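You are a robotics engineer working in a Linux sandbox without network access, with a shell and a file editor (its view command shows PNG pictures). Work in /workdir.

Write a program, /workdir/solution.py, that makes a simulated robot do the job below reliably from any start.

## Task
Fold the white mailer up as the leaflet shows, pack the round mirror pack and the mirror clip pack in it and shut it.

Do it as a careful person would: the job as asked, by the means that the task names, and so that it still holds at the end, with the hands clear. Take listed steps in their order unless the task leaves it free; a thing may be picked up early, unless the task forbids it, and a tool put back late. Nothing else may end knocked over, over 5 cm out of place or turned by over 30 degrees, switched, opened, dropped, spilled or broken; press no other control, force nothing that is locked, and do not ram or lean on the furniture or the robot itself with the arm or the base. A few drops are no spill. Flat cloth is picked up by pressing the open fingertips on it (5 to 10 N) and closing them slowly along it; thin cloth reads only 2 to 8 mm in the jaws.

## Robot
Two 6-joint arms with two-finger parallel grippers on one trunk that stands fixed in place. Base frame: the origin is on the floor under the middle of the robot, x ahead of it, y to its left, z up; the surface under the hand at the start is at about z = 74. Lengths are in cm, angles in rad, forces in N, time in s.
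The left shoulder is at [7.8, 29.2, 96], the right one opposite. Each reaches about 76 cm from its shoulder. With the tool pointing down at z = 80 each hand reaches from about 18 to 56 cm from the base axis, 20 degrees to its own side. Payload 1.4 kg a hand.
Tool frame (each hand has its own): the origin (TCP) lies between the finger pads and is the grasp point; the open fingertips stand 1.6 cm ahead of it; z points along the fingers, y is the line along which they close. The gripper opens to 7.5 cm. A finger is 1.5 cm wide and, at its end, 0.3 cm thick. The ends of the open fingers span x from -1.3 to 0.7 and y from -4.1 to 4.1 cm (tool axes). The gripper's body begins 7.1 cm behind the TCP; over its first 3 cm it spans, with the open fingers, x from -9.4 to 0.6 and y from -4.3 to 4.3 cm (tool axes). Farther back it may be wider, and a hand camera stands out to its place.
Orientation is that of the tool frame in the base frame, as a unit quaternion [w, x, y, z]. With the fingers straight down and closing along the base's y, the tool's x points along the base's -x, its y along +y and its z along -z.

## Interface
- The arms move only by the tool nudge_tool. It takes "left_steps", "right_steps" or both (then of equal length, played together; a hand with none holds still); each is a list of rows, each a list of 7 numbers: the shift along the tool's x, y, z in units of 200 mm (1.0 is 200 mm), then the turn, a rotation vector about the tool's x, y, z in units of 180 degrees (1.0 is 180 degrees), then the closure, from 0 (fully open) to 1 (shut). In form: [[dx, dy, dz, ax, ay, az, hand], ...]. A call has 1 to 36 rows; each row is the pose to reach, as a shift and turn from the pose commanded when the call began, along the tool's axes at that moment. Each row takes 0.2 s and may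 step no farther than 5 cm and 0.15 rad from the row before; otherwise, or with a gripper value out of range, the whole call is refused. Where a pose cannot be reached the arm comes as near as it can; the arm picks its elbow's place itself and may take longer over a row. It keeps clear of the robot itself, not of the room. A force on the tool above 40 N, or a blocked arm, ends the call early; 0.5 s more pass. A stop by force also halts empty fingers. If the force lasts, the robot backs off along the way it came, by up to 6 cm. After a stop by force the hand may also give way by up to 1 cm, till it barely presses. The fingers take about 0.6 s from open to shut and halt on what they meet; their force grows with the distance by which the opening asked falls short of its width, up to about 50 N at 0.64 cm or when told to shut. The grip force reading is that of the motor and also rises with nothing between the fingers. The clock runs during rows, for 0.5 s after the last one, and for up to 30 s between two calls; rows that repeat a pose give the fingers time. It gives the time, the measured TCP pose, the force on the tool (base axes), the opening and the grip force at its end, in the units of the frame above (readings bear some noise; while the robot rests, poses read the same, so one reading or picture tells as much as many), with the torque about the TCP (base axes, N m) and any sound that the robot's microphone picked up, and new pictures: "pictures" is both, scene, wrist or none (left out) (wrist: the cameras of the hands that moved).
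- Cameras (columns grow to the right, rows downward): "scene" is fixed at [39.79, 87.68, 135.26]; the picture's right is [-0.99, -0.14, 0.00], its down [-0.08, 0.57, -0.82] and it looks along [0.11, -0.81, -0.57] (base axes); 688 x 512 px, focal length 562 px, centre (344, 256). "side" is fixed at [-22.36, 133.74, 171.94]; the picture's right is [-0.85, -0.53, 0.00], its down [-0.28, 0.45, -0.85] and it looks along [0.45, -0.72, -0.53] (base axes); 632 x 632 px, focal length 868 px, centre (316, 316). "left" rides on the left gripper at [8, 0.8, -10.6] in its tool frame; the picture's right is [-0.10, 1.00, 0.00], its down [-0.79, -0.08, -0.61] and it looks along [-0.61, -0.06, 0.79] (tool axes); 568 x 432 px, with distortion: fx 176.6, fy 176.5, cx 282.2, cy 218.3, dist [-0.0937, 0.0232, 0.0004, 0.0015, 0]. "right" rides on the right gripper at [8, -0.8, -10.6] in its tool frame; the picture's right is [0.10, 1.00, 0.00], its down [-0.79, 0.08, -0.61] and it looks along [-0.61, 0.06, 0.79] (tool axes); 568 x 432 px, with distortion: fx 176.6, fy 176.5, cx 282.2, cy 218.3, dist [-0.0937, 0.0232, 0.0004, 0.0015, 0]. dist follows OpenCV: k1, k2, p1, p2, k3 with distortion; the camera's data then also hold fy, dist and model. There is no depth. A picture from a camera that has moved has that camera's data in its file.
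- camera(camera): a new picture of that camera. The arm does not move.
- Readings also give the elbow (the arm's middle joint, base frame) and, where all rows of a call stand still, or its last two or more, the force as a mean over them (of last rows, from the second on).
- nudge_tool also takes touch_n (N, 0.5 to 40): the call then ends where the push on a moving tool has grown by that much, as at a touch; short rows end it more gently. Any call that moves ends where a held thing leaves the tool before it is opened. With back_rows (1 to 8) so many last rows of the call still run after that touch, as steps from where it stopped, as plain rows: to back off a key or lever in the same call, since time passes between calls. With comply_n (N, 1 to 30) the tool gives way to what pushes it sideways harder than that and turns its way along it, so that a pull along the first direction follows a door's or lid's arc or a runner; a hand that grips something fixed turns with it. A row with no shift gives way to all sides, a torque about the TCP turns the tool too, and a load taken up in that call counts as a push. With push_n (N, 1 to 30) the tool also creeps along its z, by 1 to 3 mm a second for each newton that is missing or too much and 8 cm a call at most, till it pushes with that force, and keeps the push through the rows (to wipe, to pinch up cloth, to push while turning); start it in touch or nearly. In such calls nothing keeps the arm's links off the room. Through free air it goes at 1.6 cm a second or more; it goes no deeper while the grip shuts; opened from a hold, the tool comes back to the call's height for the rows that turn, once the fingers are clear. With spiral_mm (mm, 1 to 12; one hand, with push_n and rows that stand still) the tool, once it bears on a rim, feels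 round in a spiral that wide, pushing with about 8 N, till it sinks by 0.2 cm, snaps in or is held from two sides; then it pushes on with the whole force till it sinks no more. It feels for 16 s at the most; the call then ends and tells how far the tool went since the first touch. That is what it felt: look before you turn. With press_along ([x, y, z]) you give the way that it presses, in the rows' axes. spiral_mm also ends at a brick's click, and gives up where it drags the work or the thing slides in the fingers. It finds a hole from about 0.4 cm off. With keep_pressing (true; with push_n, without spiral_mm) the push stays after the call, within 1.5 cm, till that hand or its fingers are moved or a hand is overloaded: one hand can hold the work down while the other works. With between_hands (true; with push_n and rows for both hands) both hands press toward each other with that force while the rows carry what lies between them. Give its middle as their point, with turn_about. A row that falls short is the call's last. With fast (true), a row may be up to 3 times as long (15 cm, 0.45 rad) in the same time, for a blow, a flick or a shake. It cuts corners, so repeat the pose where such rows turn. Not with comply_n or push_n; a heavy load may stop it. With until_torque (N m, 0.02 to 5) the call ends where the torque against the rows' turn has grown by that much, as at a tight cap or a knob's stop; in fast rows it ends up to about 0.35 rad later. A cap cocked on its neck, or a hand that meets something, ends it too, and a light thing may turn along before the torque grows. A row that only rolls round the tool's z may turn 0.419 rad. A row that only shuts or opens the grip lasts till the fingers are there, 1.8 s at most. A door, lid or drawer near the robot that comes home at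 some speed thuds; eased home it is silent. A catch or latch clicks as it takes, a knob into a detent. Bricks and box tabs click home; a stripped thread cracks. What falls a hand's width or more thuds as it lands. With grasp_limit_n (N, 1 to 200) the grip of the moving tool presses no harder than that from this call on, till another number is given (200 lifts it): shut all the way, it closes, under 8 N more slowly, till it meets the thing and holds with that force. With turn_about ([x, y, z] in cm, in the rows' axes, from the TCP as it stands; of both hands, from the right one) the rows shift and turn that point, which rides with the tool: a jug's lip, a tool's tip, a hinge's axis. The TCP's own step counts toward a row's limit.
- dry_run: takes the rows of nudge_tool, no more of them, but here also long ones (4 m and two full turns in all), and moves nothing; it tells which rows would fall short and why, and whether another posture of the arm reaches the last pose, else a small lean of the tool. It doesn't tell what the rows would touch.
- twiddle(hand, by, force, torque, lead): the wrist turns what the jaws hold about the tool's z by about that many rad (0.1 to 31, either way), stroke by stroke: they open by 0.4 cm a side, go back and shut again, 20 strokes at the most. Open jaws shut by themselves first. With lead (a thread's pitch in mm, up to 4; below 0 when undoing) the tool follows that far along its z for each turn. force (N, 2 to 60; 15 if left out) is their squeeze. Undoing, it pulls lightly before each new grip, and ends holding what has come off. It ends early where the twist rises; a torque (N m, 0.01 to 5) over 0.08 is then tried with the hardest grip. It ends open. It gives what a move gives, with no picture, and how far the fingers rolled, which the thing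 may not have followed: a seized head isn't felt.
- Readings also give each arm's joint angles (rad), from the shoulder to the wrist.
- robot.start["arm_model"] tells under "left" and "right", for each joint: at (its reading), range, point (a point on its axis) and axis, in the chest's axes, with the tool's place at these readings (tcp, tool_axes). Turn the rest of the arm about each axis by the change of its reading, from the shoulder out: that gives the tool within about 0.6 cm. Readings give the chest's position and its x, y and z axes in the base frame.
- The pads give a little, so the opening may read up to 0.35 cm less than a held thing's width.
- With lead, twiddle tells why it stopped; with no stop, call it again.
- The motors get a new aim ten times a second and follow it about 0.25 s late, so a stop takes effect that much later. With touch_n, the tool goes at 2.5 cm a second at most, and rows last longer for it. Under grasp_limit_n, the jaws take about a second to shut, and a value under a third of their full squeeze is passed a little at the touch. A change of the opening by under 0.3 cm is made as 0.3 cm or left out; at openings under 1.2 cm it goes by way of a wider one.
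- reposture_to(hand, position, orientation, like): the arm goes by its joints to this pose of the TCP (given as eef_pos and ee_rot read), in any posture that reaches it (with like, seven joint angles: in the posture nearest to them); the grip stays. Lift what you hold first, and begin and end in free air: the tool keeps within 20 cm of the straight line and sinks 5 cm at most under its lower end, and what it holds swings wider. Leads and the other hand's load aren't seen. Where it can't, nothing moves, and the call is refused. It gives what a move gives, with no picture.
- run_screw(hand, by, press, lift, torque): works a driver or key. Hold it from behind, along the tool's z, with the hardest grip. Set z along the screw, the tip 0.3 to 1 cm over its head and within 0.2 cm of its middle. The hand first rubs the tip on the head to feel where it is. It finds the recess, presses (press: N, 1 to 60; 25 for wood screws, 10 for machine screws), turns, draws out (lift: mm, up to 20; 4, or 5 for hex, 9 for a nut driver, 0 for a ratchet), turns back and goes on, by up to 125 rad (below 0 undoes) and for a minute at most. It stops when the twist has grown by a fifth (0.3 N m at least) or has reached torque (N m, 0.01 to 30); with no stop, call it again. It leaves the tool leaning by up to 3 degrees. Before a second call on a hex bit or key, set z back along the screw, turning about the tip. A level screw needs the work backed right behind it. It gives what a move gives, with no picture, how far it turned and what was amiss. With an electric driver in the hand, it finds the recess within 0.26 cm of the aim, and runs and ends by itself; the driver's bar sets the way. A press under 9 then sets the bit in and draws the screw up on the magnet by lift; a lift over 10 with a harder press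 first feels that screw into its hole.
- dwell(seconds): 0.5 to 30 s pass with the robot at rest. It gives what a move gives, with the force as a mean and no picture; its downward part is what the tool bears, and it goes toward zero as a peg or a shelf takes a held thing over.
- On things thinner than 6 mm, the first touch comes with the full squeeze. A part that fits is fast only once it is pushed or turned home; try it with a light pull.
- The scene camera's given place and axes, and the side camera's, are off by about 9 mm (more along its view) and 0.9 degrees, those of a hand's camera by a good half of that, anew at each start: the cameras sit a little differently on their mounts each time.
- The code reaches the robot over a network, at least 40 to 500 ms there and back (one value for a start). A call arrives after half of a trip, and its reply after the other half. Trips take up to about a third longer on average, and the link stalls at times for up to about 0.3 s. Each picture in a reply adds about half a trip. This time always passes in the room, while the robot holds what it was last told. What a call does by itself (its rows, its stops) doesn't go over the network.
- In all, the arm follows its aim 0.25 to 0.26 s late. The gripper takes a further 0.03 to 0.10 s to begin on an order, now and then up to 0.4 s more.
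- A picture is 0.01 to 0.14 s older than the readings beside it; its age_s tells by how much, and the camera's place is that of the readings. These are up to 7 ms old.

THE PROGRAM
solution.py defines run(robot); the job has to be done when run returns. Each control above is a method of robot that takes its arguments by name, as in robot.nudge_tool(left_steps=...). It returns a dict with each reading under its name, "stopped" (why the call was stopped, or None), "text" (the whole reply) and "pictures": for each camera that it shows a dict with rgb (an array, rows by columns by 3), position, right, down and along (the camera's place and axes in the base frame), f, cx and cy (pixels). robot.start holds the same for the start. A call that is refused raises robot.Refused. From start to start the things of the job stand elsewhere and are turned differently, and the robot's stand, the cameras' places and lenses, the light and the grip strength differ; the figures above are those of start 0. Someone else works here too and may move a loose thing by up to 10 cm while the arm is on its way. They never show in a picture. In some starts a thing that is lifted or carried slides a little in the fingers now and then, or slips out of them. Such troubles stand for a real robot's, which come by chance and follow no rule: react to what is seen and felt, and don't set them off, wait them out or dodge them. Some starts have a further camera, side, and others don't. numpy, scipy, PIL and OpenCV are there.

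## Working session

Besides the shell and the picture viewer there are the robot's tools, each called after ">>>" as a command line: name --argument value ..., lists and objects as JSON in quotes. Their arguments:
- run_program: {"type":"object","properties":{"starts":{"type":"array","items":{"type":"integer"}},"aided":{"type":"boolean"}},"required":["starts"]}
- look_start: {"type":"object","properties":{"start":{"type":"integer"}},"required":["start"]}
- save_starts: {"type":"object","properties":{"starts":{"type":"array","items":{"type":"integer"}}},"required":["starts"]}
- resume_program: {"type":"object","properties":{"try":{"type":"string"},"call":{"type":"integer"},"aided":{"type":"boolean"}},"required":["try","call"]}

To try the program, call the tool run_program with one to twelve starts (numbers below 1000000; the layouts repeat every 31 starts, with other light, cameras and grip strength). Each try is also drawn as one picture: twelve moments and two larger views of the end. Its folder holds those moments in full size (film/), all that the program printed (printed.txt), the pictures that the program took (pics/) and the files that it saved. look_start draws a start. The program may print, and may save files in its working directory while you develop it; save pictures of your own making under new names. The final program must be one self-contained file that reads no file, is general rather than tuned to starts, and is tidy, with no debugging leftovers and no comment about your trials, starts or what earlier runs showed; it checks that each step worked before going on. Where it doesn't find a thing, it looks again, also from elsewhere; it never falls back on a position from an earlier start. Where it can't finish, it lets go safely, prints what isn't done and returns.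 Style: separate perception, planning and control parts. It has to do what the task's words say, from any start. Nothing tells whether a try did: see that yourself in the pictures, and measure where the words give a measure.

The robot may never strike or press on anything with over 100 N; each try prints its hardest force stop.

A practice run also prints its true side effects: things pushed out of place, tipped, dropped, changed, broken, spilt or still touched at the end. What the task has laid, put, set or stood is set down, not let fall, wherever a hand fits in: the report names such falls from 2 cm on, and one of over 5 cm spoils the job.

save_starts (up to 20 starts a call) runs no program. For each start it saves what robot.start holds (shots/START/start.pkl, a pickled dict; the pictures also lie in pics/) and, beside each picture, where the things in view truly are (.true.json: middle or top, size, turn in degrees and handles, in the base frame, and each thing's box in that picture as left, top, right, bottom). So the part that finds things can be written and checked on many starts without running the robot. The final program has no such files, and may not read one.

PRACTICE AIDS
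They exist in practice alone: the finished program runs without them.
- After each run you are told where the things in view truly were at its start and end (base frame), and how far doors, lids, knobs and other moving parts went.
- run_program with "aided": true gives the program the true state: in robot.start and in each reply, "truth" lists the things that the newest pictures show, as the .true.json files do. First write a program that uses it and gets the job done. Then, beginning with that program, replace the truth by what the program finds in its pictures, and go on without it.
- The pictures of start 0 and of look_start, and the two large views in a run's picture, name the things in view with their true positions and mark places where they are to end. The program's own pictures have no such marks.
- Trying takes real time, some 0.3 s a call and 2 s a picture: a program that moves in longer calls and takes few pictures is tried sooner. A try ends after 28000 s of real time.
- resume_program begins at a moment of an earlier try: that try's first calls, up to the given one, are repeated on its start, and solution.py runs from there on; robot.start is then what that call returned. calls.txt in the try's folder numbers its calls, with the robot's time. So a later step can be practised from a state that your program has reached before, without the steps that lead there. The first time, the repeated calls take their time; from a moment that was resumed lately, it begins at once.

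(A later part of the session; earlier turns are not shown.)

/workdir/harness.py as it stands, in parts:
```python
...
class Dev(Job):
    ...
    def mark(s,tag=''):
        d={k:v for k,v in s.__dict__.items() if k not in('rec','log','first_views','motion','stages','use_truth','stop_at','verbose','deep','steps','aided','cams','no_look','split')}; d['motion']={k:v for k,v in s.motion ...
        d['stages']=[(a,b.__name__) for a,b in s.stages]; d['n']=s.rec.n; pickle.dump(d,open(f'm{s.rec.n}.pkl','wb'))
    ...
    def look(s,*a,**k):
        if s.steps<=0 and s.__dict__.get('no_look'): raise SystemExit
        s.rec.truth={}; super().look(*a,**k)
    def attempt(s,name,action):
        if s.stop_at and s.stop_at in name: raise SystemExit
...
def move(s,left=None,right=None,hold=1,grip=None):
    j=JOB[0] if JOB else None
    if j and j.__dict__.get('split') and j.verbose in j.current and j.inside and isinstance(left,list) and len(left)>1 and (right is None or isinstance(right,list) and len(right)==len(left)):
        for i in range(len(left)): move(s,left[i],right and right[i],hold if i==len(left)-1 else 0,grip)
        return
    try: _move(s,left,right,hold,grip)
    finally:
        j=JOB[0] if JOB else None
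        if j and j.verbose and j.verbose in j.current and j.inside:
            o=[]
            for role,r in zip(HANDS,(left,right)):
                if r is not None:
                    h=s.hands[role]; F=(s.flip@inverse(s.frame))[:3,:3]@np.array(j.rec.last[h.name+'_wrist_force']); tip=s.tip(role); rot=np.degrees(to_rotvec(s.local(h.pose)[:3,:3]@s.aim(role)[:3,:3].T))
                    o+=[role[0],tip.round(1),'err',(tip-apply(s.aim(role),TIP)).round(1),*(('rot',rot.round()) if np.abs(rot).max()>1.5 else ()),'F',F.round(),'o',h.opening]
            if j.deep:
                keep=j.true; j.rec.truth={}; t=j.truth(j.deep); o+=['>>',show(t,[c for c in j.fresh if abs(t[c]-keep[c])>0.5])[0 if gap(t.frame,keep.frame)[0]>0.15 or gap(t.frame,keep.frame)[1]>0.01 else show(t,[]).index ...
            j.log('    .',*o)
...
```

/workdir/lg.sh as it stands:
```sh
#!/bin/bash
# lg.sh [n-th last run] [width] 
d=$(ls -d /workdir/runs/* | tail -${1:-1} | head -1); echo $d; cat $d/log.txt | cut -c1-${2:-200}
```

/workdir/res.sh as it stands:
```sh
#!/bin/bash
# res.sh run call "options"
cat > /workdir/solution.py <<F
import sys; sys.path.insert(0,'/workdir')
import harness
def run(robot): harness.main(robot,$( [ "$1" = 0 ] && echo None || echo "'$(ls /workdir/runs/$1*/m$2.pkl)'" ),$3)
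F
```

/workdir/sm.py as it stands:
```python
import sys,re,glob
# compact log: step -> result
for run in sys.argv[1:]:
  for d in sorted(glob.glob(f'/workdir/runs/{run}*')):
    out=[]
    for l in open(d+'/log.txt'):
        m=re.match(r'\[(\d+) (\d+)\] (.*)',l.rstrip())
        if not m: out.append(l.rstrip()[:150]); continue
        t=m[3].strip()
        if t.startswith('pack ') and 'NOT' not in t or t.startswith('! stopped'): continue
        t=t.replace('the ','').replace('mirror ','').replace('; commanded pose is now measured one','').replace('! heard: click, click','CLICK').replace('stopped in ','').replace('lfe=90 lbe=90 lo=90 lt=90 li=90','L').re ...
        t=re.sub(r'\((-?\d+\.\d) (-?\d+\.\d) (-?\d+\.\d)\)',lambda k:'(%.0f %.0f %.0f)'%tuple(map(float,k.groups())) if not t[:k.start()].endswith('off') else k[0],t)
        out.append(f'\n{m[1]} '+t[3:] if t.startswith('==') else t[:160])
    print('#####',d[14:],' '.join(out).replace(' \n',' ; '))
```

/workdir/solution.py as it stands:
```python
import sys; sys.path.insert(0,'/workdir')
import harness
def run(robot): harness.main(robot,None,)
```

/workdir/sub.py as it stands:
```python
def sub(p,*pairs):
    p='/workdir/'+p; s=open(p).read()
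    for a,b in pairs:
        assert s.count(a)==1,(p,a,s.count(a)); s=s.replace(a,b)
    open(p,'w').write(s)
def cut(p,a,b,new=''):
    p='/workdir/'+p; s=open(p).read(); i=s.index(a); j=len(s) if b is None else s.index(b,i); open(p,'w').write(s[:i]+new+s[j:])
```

```bash
cd /workdir; python sm.py 105
```

```text
##### 105_start2 calibration 17 median 0.14 p75 0.17 max 0.37 last 0.12 SURVEY (33 -2 -14)  z 74.02 edge 17.0 true (34 -2 -13)  52s ; 46 moving clip pack aside (33 -2 -14) ; 65 mv back (35 6 -3) ; 77 lifting a wing (34 6 -4) lw=20 ; 91 raising back wall (34 6 -1) b=86 l=-29 lbe=-38 lw=12 rbe=-38 ; 105 mv front (39 2 -2) lbe=-36 ; 116 mv front 1 (40 1 -1) ; 125 lifting front wall (40 2 -0) f=14 ; 137 raising front wall (40 1 -1) f=95 lfe=-40 rfe=-42 ; 149 easing front wall (40 1 -1) f=86 rfe=-39 ; 157 folding left front ear (40 1 -2) f=93 lfe=-1 | TRUE lfe=5 ; 167 easing front wall 1 (40 1 -2) f=84 | TRUE lfe=5 ; 175 folding left front ear 1 (40 1 -2) lfe=85 ; 185 folding left back ear (40 1 -2) lbe=86 ; 196 folding right front ear (40 1 -1) rfe=83 ; 206 folding right back ear (40 2 -2) b=76 rbe=85 ; 217 lifting left wall (40 2 -2) li=10 ; 229 righting back wall (40 2 0) b=92 ; 239 righting front wall (40 1 1) f=92 ; 249 closing left wall STOP row 6 (left hand): held thing left tool CLICK (41 1 0) f=89 L ; 272 lifting right wall (41 1 0) ri=10 ; 284 closing right wall STOP row 20 (right hand): force on tool passed its limit at 40 N  PRINT Trouble with closing right wall: row 20 (right hand): force on tool passed its limit at 40 N  (41 1 0) ; 299 closing right wall 1 STOP row 6 (right hand): held thing left tool CLICK (41 1 0) R ; 322 pressing side walls home (41 1 -0) ; 334 packing round pack (41 1 0) ; 355 packing clip pack (41 1 0) (41 1 -0) ; 377 creasing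 left wing (41 1 -1) l=-21 lw=60 ; 392 folding left wing (42 1 -4) lw=100 ; 403 creasing right wing (42 1 -4) rw=58 ; 418 folding right wing (42 1 1) rw=103 | TRUE off(0.3 0.2 0.0) ; 429 mv tuck (42 -2 20)  | TRUE tk=0 off(0.4 0.2 0.1) ; 439 creasing tuck flap (42 -2 20) l=-17 tk=57 ; 456 mv shut (39 -2 90) l=-21 tk=59 rw=107 | TRUE rw=101 ; 466 lowering lid (38 -3 89) l=17 tk=56 | TRUE rw=101 ; 478 shutting lid (39 -4 89) l=88 tk=88 | TRUE rw=101 PRINT The mailer is folded, packed and shut. END
##### 105_start3 calibration 17 median 0.12 p75 0.14 max 0.30 last 0.13 SURVEY (36 -5 -28)  z 74.02 edge 21.0 true (38 -5 -27)  62s ; 43 moving round pack aside ; 60 moving clip pack aside (36 -5 -28) ; 79 mv back (35 5 -7) ; 94 mv back 1 (34 6 -2) ; 104 lifting a wing (34 6 -2) lw=19 ; 116 raising back wall (34 6 -0) b=88 l=-30 lbe=-40 lw=13 rbe=-40 ; 130 mv front (40 2 -0) b=85 ; 142 lifting front wall (40 2 -0) f=12 ; 156 raising front wall (40 2 -1) f=95 lfe=-41 rfe=-42 ; 168 easing front wall (40 2 -1) f=87 ; 176 folding left front ear (40 1 -3) f=94 lfe=-1 | TRUE lfe=5 ; 186 easing front wall 1 (40 1 -3) f=84 | TRUE lfe=5 ; 194 folding left front ear 1 (40 1 -3) lfe=85 ; 204 folding left back ear (40 1 -3) lbe=84 ; 215 folding right front ear (40 1 -3) rfe=82 ; 225 folding right back ear (40 1 -3) b=78 rbe=85 ; 236 lifting left wall (40 1 -3) li=14 ; 248 righting back wall (41 1 -2) b=92 ; 258 righting front wall (41 1 -2) f=92 ; 268 closing left wall CLICK (41 1 -2) f=89 l=-36 L ; 288 lifting right wall (41 1 -2) ri=9 ; 300 closing right wall (41 1 -2) rfe=89 ro=48 rt=54 ri=52 ; 320 closing right wall 1 (41 1 -2) ri=55 ; 339 closing right wall 2 (41 0 -2) ; 358 closing right wall 3 (41 0 -2) ; 377 closing right wall 4 (41 0 -3) ; 396 closing right wall 5 REFUSED dwell 31 is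 not a number from 0.5 to 30 PRINT Trouble with closing right wall: dwell was refused: 31 is not a number from 0.5 to 30 (41 0 -3) ; 413 closing right wall 6 PRINT Gave up (closing right wall failed 6 times). Not done: folding tray, packing, shutting lid. END
##### 105_start4 calibration 17 median 0.12 p75 0.18 max 0.32 last 0.14 SURVEY (40 10 28)  z 74.01 edge 23.0 true (39 11 28)  56s ; 43 moving round pack aside ; 60 moving clip pack aside (40 10 28) ; 81 mv back (37 7 12) ; 96 mv back 1 (35 7 7) ; 106 mv back 2 (35 7 4) ; 115 mv back 3 (34 7 2) ; 125 lifting a wing (34 6 2) lw=18 ; 137 raising back wall (34 7 4) b=87 l=-30 lbe=-39 lw=14 rbe=-38 ; 152 mv front (39 2 0) ; 164 mv front 1 (40 1 0) ; 173 lifting front wall (40 1 0) f=14 ; 185 raising front wall (40 1 0) f=95 lfe=-40 lbe=-40 rfe=-40 ; 197 easing front wall (40 1 0) f=84 ; 205 folding left front ear (40 1 -0) lfe=83 ; 215 folding left back ear (40 1 -0) lbe=85 ; 226 folding right front ear (40 1 0) rfe=83 ; 236 folding right back ear (40 1 -0) b=77 rbe=83 ; 247 lifting left wall (40 1 -0) li=13 ; 259 righting back wall (41 1 2) b=92 ; 269 righting front wall (41 1 2) f=92 ; 279 closing left wall STOP row 6 (left hand): held thing left tool CLICK (41 1 2) f=89 L ; 302 lifting right wall (41 1 2) ri=9 ; 314 closing right wall STOP row 6 (right hand): held thing left tool CLICK (41 1 2) R ; 337 pressing side walls home (41 1 2) ; 349 packing round pack (41 0 2) ; 370 packing clip pack (41 1 2) (41 1 2) ; 392 creasing left wing (41 0 1) l=-21 lw=60 ; 407 folding left wing (42 -0 -4) lw=103 ; 418 creasing right wing (42 0 -4) rw=56 ; 433 folding right wing (43 1 2) rw=99 ; 444 mv tuck (42 -2 19) ; 454 creasing tuck flap (42 -2 20) l=-19 tk=57 ; 470 mv shut (38 -2 90) rw=103 | TRUE rw=98 ; 480 lowering lid (38 -3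 90) l=15 tk=54 | TRUE rw=98 ; 492 shutting lid (38 -3 90) l=88 tk=88 | TRUE rw=98 PRINT The mailer is folded, packed and shut. END
##### 105_start5 calibration 17 median 0.13 p75 0.21 max 0.33 last 0.13 SURVEY (31 -2 -18)  z 74.04 edge 17.0 true (32 -1 -16)  54s ; 43 moving round pack aside ; 60 moving clip pack aside (31 -2 -18) ; 79 mv back (34 5 -6) ; 95 mv back 1 (34 6 -2) ; 104 lifting a wing (34 6 -2) lw=19 ; 116 raising back wall (34 6 0) b=87 l=-29 lbe=-39 lw=13 rbe=-40 ; 130 mv front (40 2 0) ; 141 lifting front wall (40 2 1) f=10 ; 153 raising front wall (40 2 0) f=95 lfe=-40 rfe=-41 ; 165 easing front wall (40 2 0) f=88 ; 173 folding left front ear (40 2 -0) f=83 lfe=83 rfe=-40 ; 183 folding left back ear (40 2 -0) lbe=86 ; 194 folding right front ear (40 2 0) rfe=84 ; 204 folding right back ear (40 2 0) b=75 rbe=83 ; 215 lifting left wall (40 2 -0) li=10 ; 227 righting back wall (40 2 1) b=92 ; 237 righting front wall (40 2 1) f=92 ; 247 closing left wall CLICK (40 2 1) f=88 L ; 267 lifting right wall (40 2 1) ri=9 ; 283 closing right wall STOP row 20 (right hand): force on tool passed its limit at 40 N  PRINT Trouble with closing right wall: row 20 (right hand): force on tool passed its limit at 40 N  (40 2 1) ; 298 closing right wall 1 STOP row 6 (right hand): held thing left tool CLICK (40 2 1) R ; 321 pressing side walls home (40 2 0) ; 333 packing round pack (40 2 1) ; 354 packing clip pack (40 2 1) (40 2 1) ; 376 creasing left wing (40 2 -0) l=-20 lw=72 | TRUE lw=57 off(0.3 0.1 0.1) ; 391 folding left wing (41 1 -5) lw=102 ; 401 creasing right wing (41 1 -4) rw=58 | TRUE off(0.4 0.2 -0.3) ; 416 folding right wing (42 2 0) rw=104 | TRUE off(0.3 0.3 0.1) ; 427 mv tuck (42 -2 19)  | TRUE off(0.4 0.2 -0.0) ; 437 creasing tuck flap (42 -2 19) tk=59 ; 453 mv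 shut (38 -2 90) tk=62 rw=107 | TRUE tk=57 rw=102 ; 463 lowering lid (38 -3 89) l=17 tk=56 | TRUE rw=102 ; 475 shutting lid (39 -4 88) l=88 tk=88 | TRUE rw=101 PRINT The mailer is folded, packed and shut. END
##### 105_start6 calibration 17 median 0.17 p75 0.25 max 0.37 last 0.18 SURVEY (32 14 -29)  z 74.02 edge 0.0 true (32 14 -29)  55s ; 46 moving clip pack aside (32 14 -29) ; 65 mv back (34 7 -7) ; 78 mv back 1 (34 7 -4) ; 87 lifting a wing (34 6 -4) lw=18 ; 99 raising back wall (34 7 -1) b=86 l=-29 lbe=-40 lw=12 rbe=-39 ; 114 mv front (39 2 -1) ; 126 lifting front wall (39 2 -0) f=5 ; 140 lifting front wall 1 (39 2 0) f=20 ; 152 raising front wall (39 2 -1) f=95 lfe=-40 rfe=-41 ; 164 easing front wall (39 2 -1) f=86 ; 172 folding left front ear (39 2 -1) f=83 lfe=82 ; 182 folding left back ear (39 2 -1) lbe=87 ; 193 folding right front ear (39 2 -1) rfe=85 ; 203 folding right back ear (39 2 -1) b=77 rbe=85 ; 214 lifting left wall (39 2 -1) lw=44 li=12 | TRUE lw=15 ; 226 righting back wall (39 2 -0) b=92 lw=28 | TRUE lw=15 ; 236 righting front wall (39 2 -0) f=92 | TRUE lw=15 rfe=83 ; 246 closing left wall (39 2 -0) f=87 b=85 lbe=82 lo=91 lt=90 li=90 | TRUE lfe=90 lbe=90 lw=15 ; 266 righting back wall 1 (38 3 -8)  | TRUE lfe=90 lbe=90 lw=15 ; 277 mv tray (40 -0 -0) f=90 b=84 lfe=86 lbe=86 lo=49 | TRUE lw=15 lbend=113 ; 287 righting front wall 1 (41 -1 0) b=87 lfe=92 rbe=81 | TRUE lfe=87 lw=15 lbend=114 ; 297 closing left wall 1 CLICK (41 -1 -0) lbe=90 lo=90 | TRUE lw=18 ; 316 lifting right wall (41 -1 -0) ri=12 | TRUE lw=18 ; 328 closing right wall STOP row 4 (right hand): held thing left tool STOP row 2 (right hand): held thing left tool CLICK (41 -1 -0) R | TRUE lw=18 ; 353 pressing side walls home (41 -1 -0) ; 365 packing round pack (41 -1 -0) ; 386 packing clip pack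 STOP row 8 (right hand): held thing left tool PRINT Trouble with packing clip pack: row 8 (right hand): held thing left tool (41 -1 -0) ; 408 packing clip pack 1 (41 -1 -0) (41 -1 -0) ; 430 creasing left wing (41 -1 -1) l=-20 lw=59 ; 445 folding left wing (42 -2 -5) lw=100 ; 456 creasing right wing (42 -2 -5) rw=57 ; 471 folding right wing (43 -1 1) rw=82 | TRUE off(0.2 0.4 0.5) ; 481 folding right wing 1 (44 -0 6) rw=104 | TRUE off(0.3 0.4 0.5) ; 492 mv tuck (42 -2 19)  | TRUE off(0.3 0.3 0.6) ; 502 creasing tuck flap (42 -2 19) tk=57 ; 518 mv shut (38 -2 90) l=-19 tk=60 | TRUE rw=102 off(0.3 -0.3 0.5) ; 528 lowering lid (38 -3 88) l=20 tk=52 | TRUE l=15 rw=102 off(0.3 -0.2 0.4) ; 540 shutting lid (39 -3 89) l=87 tk=88 | TRUE rw=102 PRINT The mailer is folded, packed and shut. END
##### 105_start9 calibration 17 median 0.16 p75 0.21 max 0.47 last 0.10 SURVEY (36 17 36)  z 74.00 edge 19.0 true (39 17 35)  57s ; 43 moving round pack aside ; 60 moving clip pack aside (35 17 36) l=4 rfe=-3 rbe=-3 ; 79 mv back (34 8 12) ; 94 mv back 1 (34 7 4) ; 107 lifting a wing (34 7 4) lw=20 ; 119 raising back wall (33 7 8) b=86 l=-32 lbe=-36 lw=11 rbe=-35 | TRUE b=82 l=-26 ; 134 mv front (39 3 2)  | TRUE l=-28 ; 157 mv front 1 (40 1 1) ; 167 lifting front wall (40 2 1) f=8 | TRUE l=-28 ; 183 raising front wall (40 2 -0) f=95 lfe=-38 rfe=-40 ; 195 easing front wall (40 2 -0) f=85 ; 203 folding left front ear (40 1 -3) f=95 lfe=4 ; 213 easing front wall 1 (40 1 -3) f=83 ; 221 folding left front ear 1 (41 1 -4) lfe=86 ; 231 folding left back ear (41 1 -4) lbe=85 | TRUE lw=18 ; 242 folding right front ear (41 1 -4) rfe=84 | TRUE lw=18 l=-30 ; 252 folding right back ear (41 1 -4) l=-29 rbe=79 | TRUE lw=18 b=72 ; 263 lifting left wall (41 1 -4) b=81 l=-26 li=12 | TRUE b=73 ; 277 righting back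 wall (41 1 -4) b=89 l=-34 ; 287 righting front wall (41 0 -3) f=92 | TRUE l=-29 ; 297 closing left wall STOP row 6 (left hand): held thing left tool CLICK (41 0 -3) b=92 lfe=90 lbe=90 lw=11 lo=90 lt=90 li=90 | TRUE l=-29 ; 320 lifting right wall (41 0 -3) l=-37 ri=8 | TRUE l=-31 ; 332 closing right wall STOP row 20 (right hand): force on tool passed its limit at 40 N  PRINT Trouble with closing right wall: row 20 (right hand): force on tool passed its limit at 40 N  (41 0 -3) ri=12 | TRUE l=-31 ; 347 closing right wall 1 STOP row 8 (right hand): held thing left tool CLICK (41 0 -3) l=-34 R ; 371 pressing side walls home (41 0 -3) ; 383 packing round pack (41 0 -3)  | TRUE l=-31 ; 404 packing clip pack (41 0 -3)  | TRUE l=-31 (41 0 -3) ; 426 creasing left wing (41 0 -4) l=-24 lw=59 ; 441 folding left wing (42 -0 -8) lw=98 | TRUE l=-20 ; 453 mv lid flaps (41 0 -1) lw=101 | TRUE l=-20 ; 463 creasing right wing (41 0 -0) rw=58 ; 478 folding right wing (42 1 5) rw=84 | TRUE l=-20 ; 489 folding right wing 1 (42 1 10) l=-21 rw=104 | TRUE off(0.1 0.3 0.3) ; 500 mv tuck (42 -2 20)  | TRUE off(0.2 0.4 0.1) ; 510 creasing tuck flap (42 -2 20) tk=59 ; 527 mv shut (38 -2 90) l=-23 | TRUE l=-18 off(0.4 -0.0 0.7) ; 537 lowering lid (38 -2 89) l=13 | TRUE tk=56 rw=103 off(0.4 0.2 0.4) ; 549 shutting lid (38 -2 89) l=84 tk=86 | TRUE l=91 rw=103 PRINT The mailer is folded, packed and shut. END
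```

```bash
cd /workdir && ./res.sh 105_start3 300 "steps=1,verbose='closing the right',deep=('side','scene','right'),split=True"; ls runs/105_start3/m*.pkl | tr '\n' ' '
```

```text
runs/105_start3/m104.pkl runs/105_start3/m116.pkl runs/105_start3/m130.pkl runs/105_start3/m142.pkl runs/105_start3/m156.pkl runs/105_start3/m168.pkl runs/105_start3/m176.pkl runs/105_start3/m186.pkl runs/105_start3/m194.pkl runs/105_start3/m204.pkl runs/105_start3/m215.pkl runs/105_start3/m225.pkl runs/105_start3/m236.pkl runs/105_start3/m248.pkl runs/105_start3/m258.pkl runs/105_start3/m268.pkl runs/105_start3/m288.pkl runs/105_start3/m300.pkl runs/105_start3/m320.pkl runs/105_start3/m339.pkl runs/105_start3/m358.pkl runs/105_start3/m377.pkl runs/105_start3/m396.pkl runs/105_start3/m40.pkl runs/105_start3/m413.pkl runs/105_start3/m79.pkl runs/105_start3/m94.pkl 
```

>>> resume_program --try "105_start3" --call 300 --aided true

```text
start 3: the program ran to its end; ended at 1011 s after 52 calls; force stops 1, the hardest at 40 N; side effects: none; picture: runs/106_start3/film.png
truly, at the start (base frame, cm): white mailer middle [37.6, -4.8, 74.1], turned -117.0 degrees; round mirror pack middle [43.2, 30.7, 75.0], turned 60.0 degrees; white mailer inside top [37.9, -5.0, 74.3], turned -117.0 degrees; mirror clip pack middle [45.1, -34.8, 75.0], turned -5.0 degrees; white mailer front wall middle [28.7, -0.4, 74.1], turned to 0.0 degrees (shut 90.0, open 0.0); white mailer left front ear middle [34.8, 11.6, 74.1], turned to -0.0 degrees (shut 90.0, open 0.0); white mailer left outer wall middle [44.0, 7.8, 74.1], turned to 0.0 degrees (shut 90.0, open 0.0); white mailer left wall top middle [45.6, 11.1, 74.1], turned to 0.0 degrees (shut 90.0, open 0.0); white mailer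 right front ear middle [22.7, -12.5, 74.1], turned to -0.0 degrees (shut 90.0, open 0.0); white mailer left inner wall middle [47.3, 14.4, 74.1], turned to 0.0 degrees (shut 90.0, open 0.0); white mailer right outer wall middle [31.2, -17.5, 74.1], turned to 0.0 degrees (shut 90.0, open 0.0); white mailer back wall middle [46.5, -9.4, 74.1], turned to -0.0 degrees (shut 90.0, open 0.0); white mailer right inner wall middle [27.9, -24.1, 74.1], turned to 0.0 degrees (shut 90.0, open 0.0); white mailer left back ear middle [52.5, 2.8, 74.1], turned to 0.0 degrees (shut 90.0, open 0.0); white mailer right wall top middle [29.5, -20.8, 74.1], turned to 0.0 degrees (shut 90.0, open 0.0); white mailer right back ear middle [40.3, -21.3, 74.1], turned to 0.0 degrees (shut 90.0, open 0.0)
truly, at the end (base frame, cm): white mailer middle [41.8, 1.6, 74.1], turned -91.0 degrees; round mirror pack middle [36.3, 44.2, 75.0], turned 71.0 degrees; white mailer inside top [42.2, 1.6, 74.3], turned -91.0 degrees; mirror clip pack middle [38.7, -43.0, 75.0], turned 22.0 degrees; white mailer left wall top middle [42.1, 12.1, 80.8], turned to 93.7 degrees (shut 90.0, open 0.0); white mailer right front ear middle [37.8, -9.3, 77.4], turned to 80.4 degrees (shut 90.0, open 0.0); white mailer left front ear middle [38.4, 12.2, 77.4], turned to 89.6 degrees (shut 90.0, open 0.0); white mailer right inner wall middle [41.3, -19.9, 74.8], turned to 12.6 degrees (shut 90.0, open 0.0); white mailer left outer wall middle [42.1, 12.4, 77.5], turned to 89.6 degrees (shut 90.0, open 0.0); white mailer left inner wall middle [42.1, 11.7, 77.5], turned to 85.7 degrees (shut 90.0, open 0.0); white mailer right wall top middle [41.4, -16.3, 74.2], turned to -1.4 degrees (shut 90.0, open 0.0); white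 mailer right lid wing middle [52.3, -10.9, 86.2], turned to -1.5 degrees (shut 90.0, open 0.0); white mailer left lid wing middle [52.3, 13.5, 86.7], turned to 16.1 degrees (shut 90.0, open 0.0); white mailer right outer wall middle [41.5, -12.6, 74.2], turned to 0.1 degrees (shut 90.0, open 0.0); white mailer right back ear middle [45.4, -9.3, 77.5], turned to 83.7 degrees (shut 90.0, open 0.0); white mailer front wall middle [35.1, 1.8, 77.5], turned to 88.8 degrees (shut 90.0, open 0.0)
truly, parts that move: white mailer front wall turns from 90 (shut) to 0 (open) degrees: 0 at the start, 0 to 159.1 on the way, 88.8 at the end; white mailer left front ear turns from 90 (shut) to 0 (open) degrees: -0 at the start, -71.6 to 141.2 on the way, 89.6 at the end; white mailer left outer wall turns from 90 (shut) to 0 (open) degrees: 0 at the start, -0.1 to 90.4 on the way, 89.6 at the end; white mailer left wall top turns from 90 (shut) to 0 (open) degrees: 0 at the start, -0.9 to 98.3 on the way, 93.7 at the end; white mailer right front ear turns from 90 (shut) to 0 (open) degrees: -0 at the start, -71.6 to 135.8 on the way, 80.4 at the end; white mailer left inner wall turns from 90 (shut) to 0 (open) degrees: 0 at the start, -0.1 to 104.4 on the way, 85.7 at the end; white mailer right outer wall turns from 90 (shut) to 0 (open) degrees: 0 at the start, -0.1 to 0.5 on the way, 0.1 at the end; white mailer back wall turns from 90 (shut) to 0 (open) degrees: -0 at the start, -0.2 to 159.8 on the way, 87.7 at the end
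Trouble with closing the right wall: stopped in row 4 (right hand): the force on the tool passed its limit at 40 N (the readings are from after the stop)
```

```bash
cd /workdir && ./lg.sh 1 260
```

```text
/workdir/runs/106_start3
[305 950]    (40.8 1.1 -2.3)  
[305 950] == closing the right wall 
[309 960]     . r [-0.  -5.4  0.4] err [-0.   0.1  0.4] F [ 1. -0. 20.] o 0.0 >>  
[313 965]     . l [-0.5 28.2  4.7] err [ 0.   0.3 -0.6] rot [2. 0. 1.] F [-4. -3.  0.] o 0.0 >>  
[317 970]     . l [-0.7 26.2  0.4] err [-0.2  0.1  0.1] F [-1.  2.  4.] o 0.0 >>  
[318 974]   STOP stopped in row 4 (right hand): the force on the tool passed its limit at 40 N (the readings are from after the stop); the commanded pose is now the measured one
[321 974]     . l [-0.5 25.1  0.5] err [0. 0. 0.] F [-1. -2. -0.] o 0.0 >>  
[321 974] PRINT Trouble with closing the right wall: stopped in row 4 (right hand): the force on the tool passed its limit at 40 N (the readings are from after the stop)
[325 978]     . l [41.1  6.3  0.6] err [-0.  -0.1 -0. ] F [ 3. -1.  5.] o 0.0 >>  
[329 982]     . l [41.1  8.9  7.1] err [-0.1  0.1 -0.1] F [-1. -0. -3.] o 0.0 >>  
[333 986]     . l [41.5  8.7 15.1] err [ 0.3 -0.  -0.1] F [-1. -2. -3.] o 0.0 >>  
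[338 991]     . l [39.4 24.2  0.6] err [0.1 0.  0. ] F [ 2.  1. -2.] o 0.0 >>  
[342 996]     . l [38.8 29.9  5. ] err [ 0.2  0.4 -0. ] F [-0. -1. -2.] o 0.0 >>  
[346 1000]     . l [38.6 30.  15. ] err [0.  0.5 0. ] F [-0. -1. -3.] o 0.0 >>  
[352 1008]    (40.8 1.1 -2.3)  
[352 1008] END
```

```bash
cd /workdir; sed -n 298,322p runs/105_start3/calls.txt | tr '\n' ';'
```

```text
298 946.3 s camera;299 947.0 s camera;300 947.7 s camera;301 956.0 s nudge_tool;302 961.0 s nudge_tool;303 969.3 s nudge_tool;304 971.5 s nudge_tool;305 973.8 s nudge_tool;306 978.8 s nudge_tool;307 980.8 s dwell;308 983.1 s nudge_tool;309 984.7 s nudge_tool;310 988.5 s nudge_tool;311 992.7 s nudge_tool;312 997.0 s nudge_tool;313 1001.2 s nudge_tool;314 1003.8 s nudge_tool;315 1006.9 s nudge_tool;316 1011.8 s nudge_tool;317 1012.3 s camera;318 1013.0 s camera;319 1013.7 s camera;320 1014.5 s camera;321 1024.0 s nudge_tool;322 1027.9 s nudge_tool;
```

```bash
cd /workdir && for r in 092 099 101; do echo == $r; cat runs/${r}_start51/log.txt | cut -c1-190 | head -32; done
```

```text
== 092
[307 832]    (40.2 -0.1 0.5)  
[307 832] == closing the right wall 
[308 840]     . r [-0.1 -5.5  0.3] err [-0.1 -0.   0.3] F [ 1.  1. 21.] o 0.07
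[309 845]     . l [-0.1 24.7  0. ] err [ 0.4  0.8 -0.2] F [ 4.  4. -2.] o 0.0
[310 852]   ! stopped in row 27 (right hand): the held thing left the tool; the commanded pose is now the measured one
[310 852]   STOP stopped in row 27 (right hand): the held thing left the tool; the commanded pose is now the measured one
[311 853]     . l [-0.6  9.6  3.3] err [-0.1 -0.4  0.7] F [ 0.  0. -1.] o 2.22
[312 855]     . l [-0.2  9.3  1.2] err [ 0.1 -0.8  0.3] F [-0. -0.  3.] o 3.44
[313 859]     . l [-0.1 10.4  1.2] err [ 0.2 -0.1  0.3] F [ 5. -4. -0.] o 0.89
[314 861]     . l [-0.2 10.7  1.2] err [0.1 0.2 0.3] F [ 1. -8. 11.] o 0.89
[315 863]   ! heard: click, click
[315 863]     . l [-0.3 11.   0.4] err [ 0.   0.5 -0.5] F [ 1. -6.  6.] o 1.33
[316 866]     . l [-0.2 11.  -0.1] err [ 0.1  0.5 -0.5] F [-2. -5. 18.] o 1.33
[317 870]     . l [ 0.  10.   9.6] err [ 0.  -0.2  0.1] F [ 0.  0. -4.] o 3.03
[318 874]     . l [0.  9.9 9.8] err [ 0.  -0.3  0.3] F [ 1.  0. -3.] o 0.0
[319 878]     . l [-0.2 10.1  6.6] err [-0.2 -0.1 -0.5] F [-0.  2. 22.] o 0.0
[320 880]     . l [ 0.   9.7 11.3] err [ 0.  -0.5  0.2] F [-1.  2. -3.] o 0.0
[321 883]     . r [ 0.  -5.1 10.1] err [0.  0.4 0.1] F [ 0. -0. -3.] o 0.07
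[328 889]    (40.3 -0.1 0.5) rfe=90 rbe=90 ro=90 rt=90 ri=90 
[328 889] END
== 099
[307 832]    (40.2 -0.1 0.5)  
[307 832] == closing the right wall 
[310 840]     . r [-0.2 -5.5  0.3] err [-0.2  0.   0.3] F [-0.  0. 20.] o 0.07 >>  
[313 845]     . l [-0.6 23.6  0.2] err [-0.1 -0.4 -0.1] F [ 4.  4. -4.] o 0.0 >>  rt=1 ri=16
[316 847]     . l [-0.6 22.6  3.1] err [-0.1 -0.2  0.2] F [ 5.  4. -2.] o 0.0 >>  ro=6 rt=6 ri=24
[319 850]     . l [-0.4 20.1  6.3] err [ 0.1 -0.2  0. ] F [ 5.  5. -2.] o 0.0 >>  ro=18 rt=12 ri=33
[322 852]     . l [-0.3 17.7  7.6] err [ 0.  -0.3  0.3] F [ 4.  3. -1.] o 3.0 >>  f=87 rfe=83 ro=37 rt=14 ri=40
[325 854]     . l [-0.5 15.6  6.8] err [-0.3 -0.3 -0.2] F [ 4.  1. -0.] o 7.03 >>  rfe=88 rbe=88 ro=71 rt=6 ri=26
[328 856]     . l [-0.8 13.   6.7] err [-0.6 -0.  -0.4] F [-2.  4. -0.] o 7.33 >>  rfe=90 rbe=90 ro=90 rt=7
[331 860]     . l [-0.6  8.1  6.8] err [-0.2 -0.2  0.1] F [-7.  7.  5.] o 5.59 >>  rt=39 ri=41
[334 862]     . l [-0.5  8.1  6. ] err [-0.2  0.   0.4] F [-7.  7.  6.] o 5.33 >>  rt=46 ri=46
[337 864]     . l [-0.5  8.3  4.3] err [-0.1  0.1  0.2] F [-5.  6.  6.] o 4.81 >>  rt=68 ri=49
[338 866]   ! stopped in row 4 (right hand): the held thing left the tool; the commanded pose is now the measured one
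[338 866]   STOP stopped in row 4 (right hand): the held thing left the tool; the commanded pose is now the measured one
[341 867]     . l [-0.4  8.9  3.2] err [-0.   0.   0.2] F [-1.  0.  1.] o 3.63 >>  rt=89 ri=51
[344 870]     . l [-0.4  9.5  2.8] err [ 0.  -0.3  0.3] F [-5.  4.  4.] o 2.26 >>  rt=99 ri=60
[347 872]     . l [-0.2  9.2  1.3] err [ 0.1 -0.9  0.4] rot [-2. -0.  0.] F [ 0. -1.  4.] o 3.4 >>  ro=89 rt=98 ri=58
[350 877]     . l [-0.1 10.3  1.3] err [ 0.2 -0.2  0.4] F [ 5. -4. -1.] o 0.89 >>  ro=90 rt=71 ri=109
[353 880]     . l [-0.2 10.7  1.2] err [0.1 0.2 0.3] F [ 0. -7. 11.] o 0.89 >>  
[354 881]   ! heard: click, click
[356 881]     . l [-0.2 10.9  0.4] err [ 0.1  0.4 -0.5] F [ 0. -6.  5.] o 1.33 >>  f=88 b=88 rt=82 ri=98
[359 886]     . l [-0.2 10.9 -0.1] err [ 0.1  0.4 -0.5] F [-0. -6. 18.] o 1.33 >>  rt=82
[362 890]     . l [-0.2 10.   9.4] err [-0.2 -0.2 -0.1] F [-1.  0. -3.] o 3.0 >>  ri=97 l=-31
[362 890] END
== 101
[327 877]    (40.2 0.2 0.3)  
[327 877] == folding the right front ear 1
[337 918]    (40.3 0.2 0.2) rfe=92 
[337 918] == folding the right back ear 1
[348 962]    (40.3 0.2 0.3) rbe=91 
[348 962] == closing the right wall 1
[350 971]     . r [-0.2 -5.6  0.3] err [-0.2 -0.1  0.3] F [-1. -0. 20.] o 0.07 >>  
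[352 976]     . l [-0.8 23.2  0.4] err [-0.3 -0.6  0.1] F [ 4.  3. -4.] o 0.0 >>  
[354 987]   ! stopped in row 6 (right hand): the held thing left the tool; the commanded pose is now the measured one
[354 987]   STOP stopped in row 6 (right hand): the held thing left the tool; the commanded pose is now the measured one
[356 988]     . l [-0.4  9.7  2.7] err [ 0.  -0.2  0.2] F [ 0.  1. -1.] o 2.29 >>  rfe=90 rbe=90 ro=90 rt=22 ri=136
[358 991]     . l [-0.1  9.3  1.3] err [ 0.2 -0.8  0.4] rot [-2. -0.  0.] F [ 0. -1.  4.] o 3.37 >>  rt=16 ri=138
[360 995]     . l [-0.1 10.5  1. ] err [ 0.2 -0.   0.1] F [ 6. -5. -2.] o 0.85 >>  rt=57 ri=122
[363 1006]     . l [-0.1 11.   0.9] err [0.2 0.5 0. ] F [-1. -8. 10.] o 0.85 >>  rt=58 ri=121
[365 1007]     . l [-0.2 11.2  0.5] err [ 0.1  0.7 -0.4] rot [ 2. -0.  0.] F [-0. -7.  6.] o 1.33 >>  rt=59 ri=120
[367 1011]     . l [-0.2 11.2 -0.1] err [ 0.1  0.7 -0.5] rot [ 2. -0.  0.] F [-2. -6. 18.] o 1.29 >>  l=-33
[369 1015]     . l [-0.1  9.9  9.7] err [-0.1 -0.3  0.2] F [-2.  1. -3.] o 3.0 >>  l=-32 rfe=89 rbe=89 ro=52 rt=34 ri=80
[371 1019]     . l [-0.2  9.9  9.9] err [-0.2 -0.3  0.4] F [-1.  1. -3.] o 0.0 >>  
[373 1023]     . l [-0.3 10.   6.6] err [-0.3 -0.2 -0.5] F [-1.  2. 22.] o 0.0 >>  rfe=90 rbe=90 ro=51 ri=86
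[375 1026]     . l [ 0.1  9.7 11.3] err [ 0.1 -0.5  0.2] F [-1.  0. -3.] o 0.0 >>  rbe=89 ri=79
[377 1029]     . r [ 0.  -5.1 10.1] err [0.  0.4 0.1] F [-0. -1. -2.] o 0.07 >>  
[384 1035]    (40.4 0.1 0.1) ro=51 rt=58 ri=56 
[384 1035] == closing the right wall 2
[386 1045]     . r [-0.1 -5.6  0.3] err [-0.1 -0.1  0.3] F [ 0.  0. 20.] o 0.07 >>  
[388 1049]     . l [-0.2 14.   6.6] err [ 0.   0.2 -0.1] F [0. 1. 3.] o 7.4 >>  
[390 1055]     . l [-0.5  9.6  2.5] err [-0.  -0.3 -0. ] F [-6.  5.  2.] o 2.26 >>  rfe=90 ro=89 rt=45 ri=117
[392 1058]     . l [-0.3  9.6  1.1] err [ 0.  -0.5  0.2] F [ 1. -1.  3.] o 3.37 >>  ri=115
[394 1062]     . l [-0.2 10.4  1. ] err [ 0.1 -0.1  0.1] F [ 6. -5. -2.] o 0.85 >>  ro=90 rt=58 ri=122
[397 1078]     . l [-0.3 11.   0.9] err [0.  0.5 0. ] F [ -2. -11.   9.] o 0.85 >>  rt=59 ri=121
[399 1080]     . l [-0.3 11.3  0.4] err [ 0.   0.8 -0.5] rot [ 2. -0.  0.] F [-1. -9.  6.] o 1.33 >> (40.5 -0.3 0.5) 
[401 1084]     . l [-0.3 11.4 -0. ] err [ 0.   0.9 -0.4] rot [ 2. -0.  0.] F [-4. -8. 18.] o 1.33 >>  rt=60 ri=120
[403 1088]     . l [-0.2  9.8  9.7] err [-0.2 -0.4  0.2] F [-1.  0. -2.] o 3.0 >>  rfe=89 rbe=89 ro=52 rt=34 ri=80
```

```bash
cd /workdir && python - <<'E'
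from sub import *
sub('harness.py',("""        if s.steps<=0 and s.__dict__.get('no_look'): raise SystemExit
""","""        if s.steps<=0 and s.__dict__.get('no_look'): raise SystemExit
        if s.__dict__.pop('skip',False): return
"""),("len(left)>1 and (right","len(left)>=j.split and (right"),("if j and j.verbose and j.verbose in j.current and j.inside:","if j and j.verbose and j.verbose in j.current and j.inside and s.motion.robot.n>j.__dict__.get('after',0):"),("'no_look','split')","'no_look','split','after')"))
E
./res.sh 105_start3 300 "steps=1,verbose='closing the right',deep=('side','scene','right'),split=5,skip=True,after=302,no_look=True"
```

```text
(no output)
```

>>> resume_program --try "105_start3" --call 300 --aided true

```text
start 3: the program ran to its end; ended at 988 s after 28 calls; force stops 1, the hardest at 40 N; side effects: none; picture: runs/107_start3/film.png
truly, at the start (base frame, cm): white mailer middle [37.6, -4.8, 74.1], turned -117.0 degrees; round mirror pack middle [43.2, 30.7, 75.0], turned 60.0 degrees; white mailer inside top [37.9, -5.0, 74.3], turned -117.0 degrees; mirror clip pack middle [45.1, -34.8, 75.0], turned -5.0 degrees; white mailer front wall middle [28.7, -0.4, 74.1], turned to 0.0 degrees (shut 90.0, open 0.0); white mailer left front ear middle [34.8, 11.6, 74.1], turned to -0.0 degrees (shut 90.0, open 0.0); white mailer left outer wall middle [44.0, 7.8, 74.1], turned to 0.0 degrees (shut 90.0, open 0.0); white mailer left wall top middle [45.6, 11.1, 74.1], turned to 0.0 degrees (shut 90.0, open 0.0); white mailer right front ear middle [22.7, -12.5, 74.1], turned to -0.0 degrees (shut 90.0, open 0.0); white mailer left inner wall middle [47.3, 14.4, 74.1], turned to 0.0 degrees (shut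 90.0, open 0.0); white mailer right outer wall middle [31.2, -17.5, 74.1], turned to 0.0 degrees (shut 90.0, open 0.0); white mailer back wall middle [46.5, -9.4, 74.1], turned to -0.0 degrees (shut 90.0, open 0.0); white mailer right inner wall middle [27.9, -24.1, 74.1], turned to 0.0 degrees (shut 90.0, open 0.0); white mailer left back ear middle [52.5, 2.8, 74.1], turned to 0.0 degrees (shut 90.0, open 0.0); white mailer right wall top middle [29.5, -20.8, 74.1], turned to 0.0 degrees (shut 90.0, open 0.0); white mailer right back ear middle [40.3, -21.3, 74.1], turned to 0.0 degrees (shut 90.0, open 0.0)
truly, at the end (base frame, cm): white mailer middle [41.8, 1.6, 74.1], turned -91.0 degrees; round mirror pack middle [36.3, 44.2, 75.0], turned 71.0 degrees; white mailer inside top [42.2, 1.6, 74.3], turned -91.0 degrees; mirror clip pack middle [38.7, -43.0, 75.0], turned 22.0 degrees; white mailer left wall top middle [42.1, 12.1, 80.8], turned to 93.7 degrees (shut 90.0, open 0.0); white mailer left lid wing middle [52.3, 13.5, 86.7], turned to 16.1 degrees (shut 90.0, open 0.0); white mailer left inner wall middle [42.1, 11.7, 77.5], turned to 85.7 degrees (shut 90.0, open 0.0); white mailer left outer wall middle [42.1, 12.4, 77.5], turned to 89.6 degrees (shut 90.0, open 0.0); white mailer left front ear middle [38.4, 12.2, 77.4], turned to 89.6 degrees (shut 90.0, open 0.0); white mailer lid middle [52.5, 1.3, 86.2], turned to -32.8 degrees (shut 90.0, open 0.0); white mailer back wall middle [48.6, 1.4, 77.5], turned to 87.7 degrees (shut 90.0, open 0.0); white mailer front wall middle [35.1, 1.8, 77.5], turned to 88.7 degrees (shut 90.0, open 0.0); white mailer tuck flap middle [57.9, 1.2, 93.9], turned to 0.1 degrees (shut 90.0, open 0.0); white mailer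 right inner wall middle [41.3, -19.9, 74.8], turned to 12.6 degrees (shut 90.0, open 0.0); white mailer right wall top middle [41.4, -16.3, 74.2], turned to -1.4 degrees (shut 90.0, open 0.0); white mailer right lid wing middle [52.3, -10.9, 86.2], turned to -1.5 degrees (shut 90.0, open 0.0)
truly, parts that move: white mailer front wall turns from 90 (shut) to 0 (open) degrees: 0 at the start, 0 to 88.7 on the way, 88.7 at the end; white mailer left front ear turns from 90 (shut) to 0 (open) degrees: -0 at the start, -0 to 89.6 on the way, 89.6 at the end; white mailer left outer wall turns from 90 (shut) to 0 (open) degrees: 0 at the start, 0 to 89.6 on the way, 89.6 at the end; white mailer left wall top turns from 90 (shut) to 0 (open) degrees: 0 at the start, 0 to 93.7 on the way, 93.7 at the end; white mailer right front ear turns from 90 (shut) to 0 (open) degrees: -0 at the start, -0 to 80.4 on the way, 80.4 at the end; white mailer left inner wall turns from 90 (shut) to 0 (open) degrees: 0 at the start, 0 to 85.7 on the way, 85.7 at the end; white mailer right outer wall turns from 90 (shut) to 0 (open) degrees: 0 at the start, 0 to 0.1 on the way, 0.1 at the end; white mailer back wall turns from 90 (shut) to 0 (open) degrees: -0 at the start, -0 to 87.7 on the way, 87.7 at the end
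Trouble with closing the right wall: stopped in row 20 (right hand): the force on the tool passed its limit at 40 N (the readings are from after the stop)
```

```bash
cd /workdir && ./lg.sh 1 200
```

```text
/workdir/runs/107_start3
[300 948] == closing the right wall 
[302 960]   STOP stopped in row 20 (right hand): the force on the tool passed its limit at 40 N (the readings are from after the stop); the commanded pose is now the measured one
[302 960] PRINT Trouble with closing the right wall: stopped in row 20 (right hand): the force on the tool passed its limit at 40 N (the readings are from after the stop)
[306 962]     . l [41.   6.4  0.6] err [-0. -0. -0.] F [ 2. -1.  6.] o 0.0 >>  
[310 967]     . l [41.1  9.   7.1] err [ 0.   0.1 -0.1] F [-0. -1. -3.] o 0.0 >>  
[314 971]     . l [41.5  8.8 15.2] err [ 0.4 -0.   0. ] F [-1.  1. -3.] o 0.0 >>  
[319 976]     . l [39.6 23.9  0.6] err [ 0.  -0.   0.1] F [ 1.  1. -2.] o 0.0 >>  
[323 981]     . l [38.7 29.3  5. ] err [0.  0.2 0. ] F [-0.  0. -3.] o 0.0 >>  
[327 985]     . l [38.7 29.4 15.3] err [0.  0.2 0.3] F [-1. -1. -3.] o 0.0 >>  
[328 988] END
```

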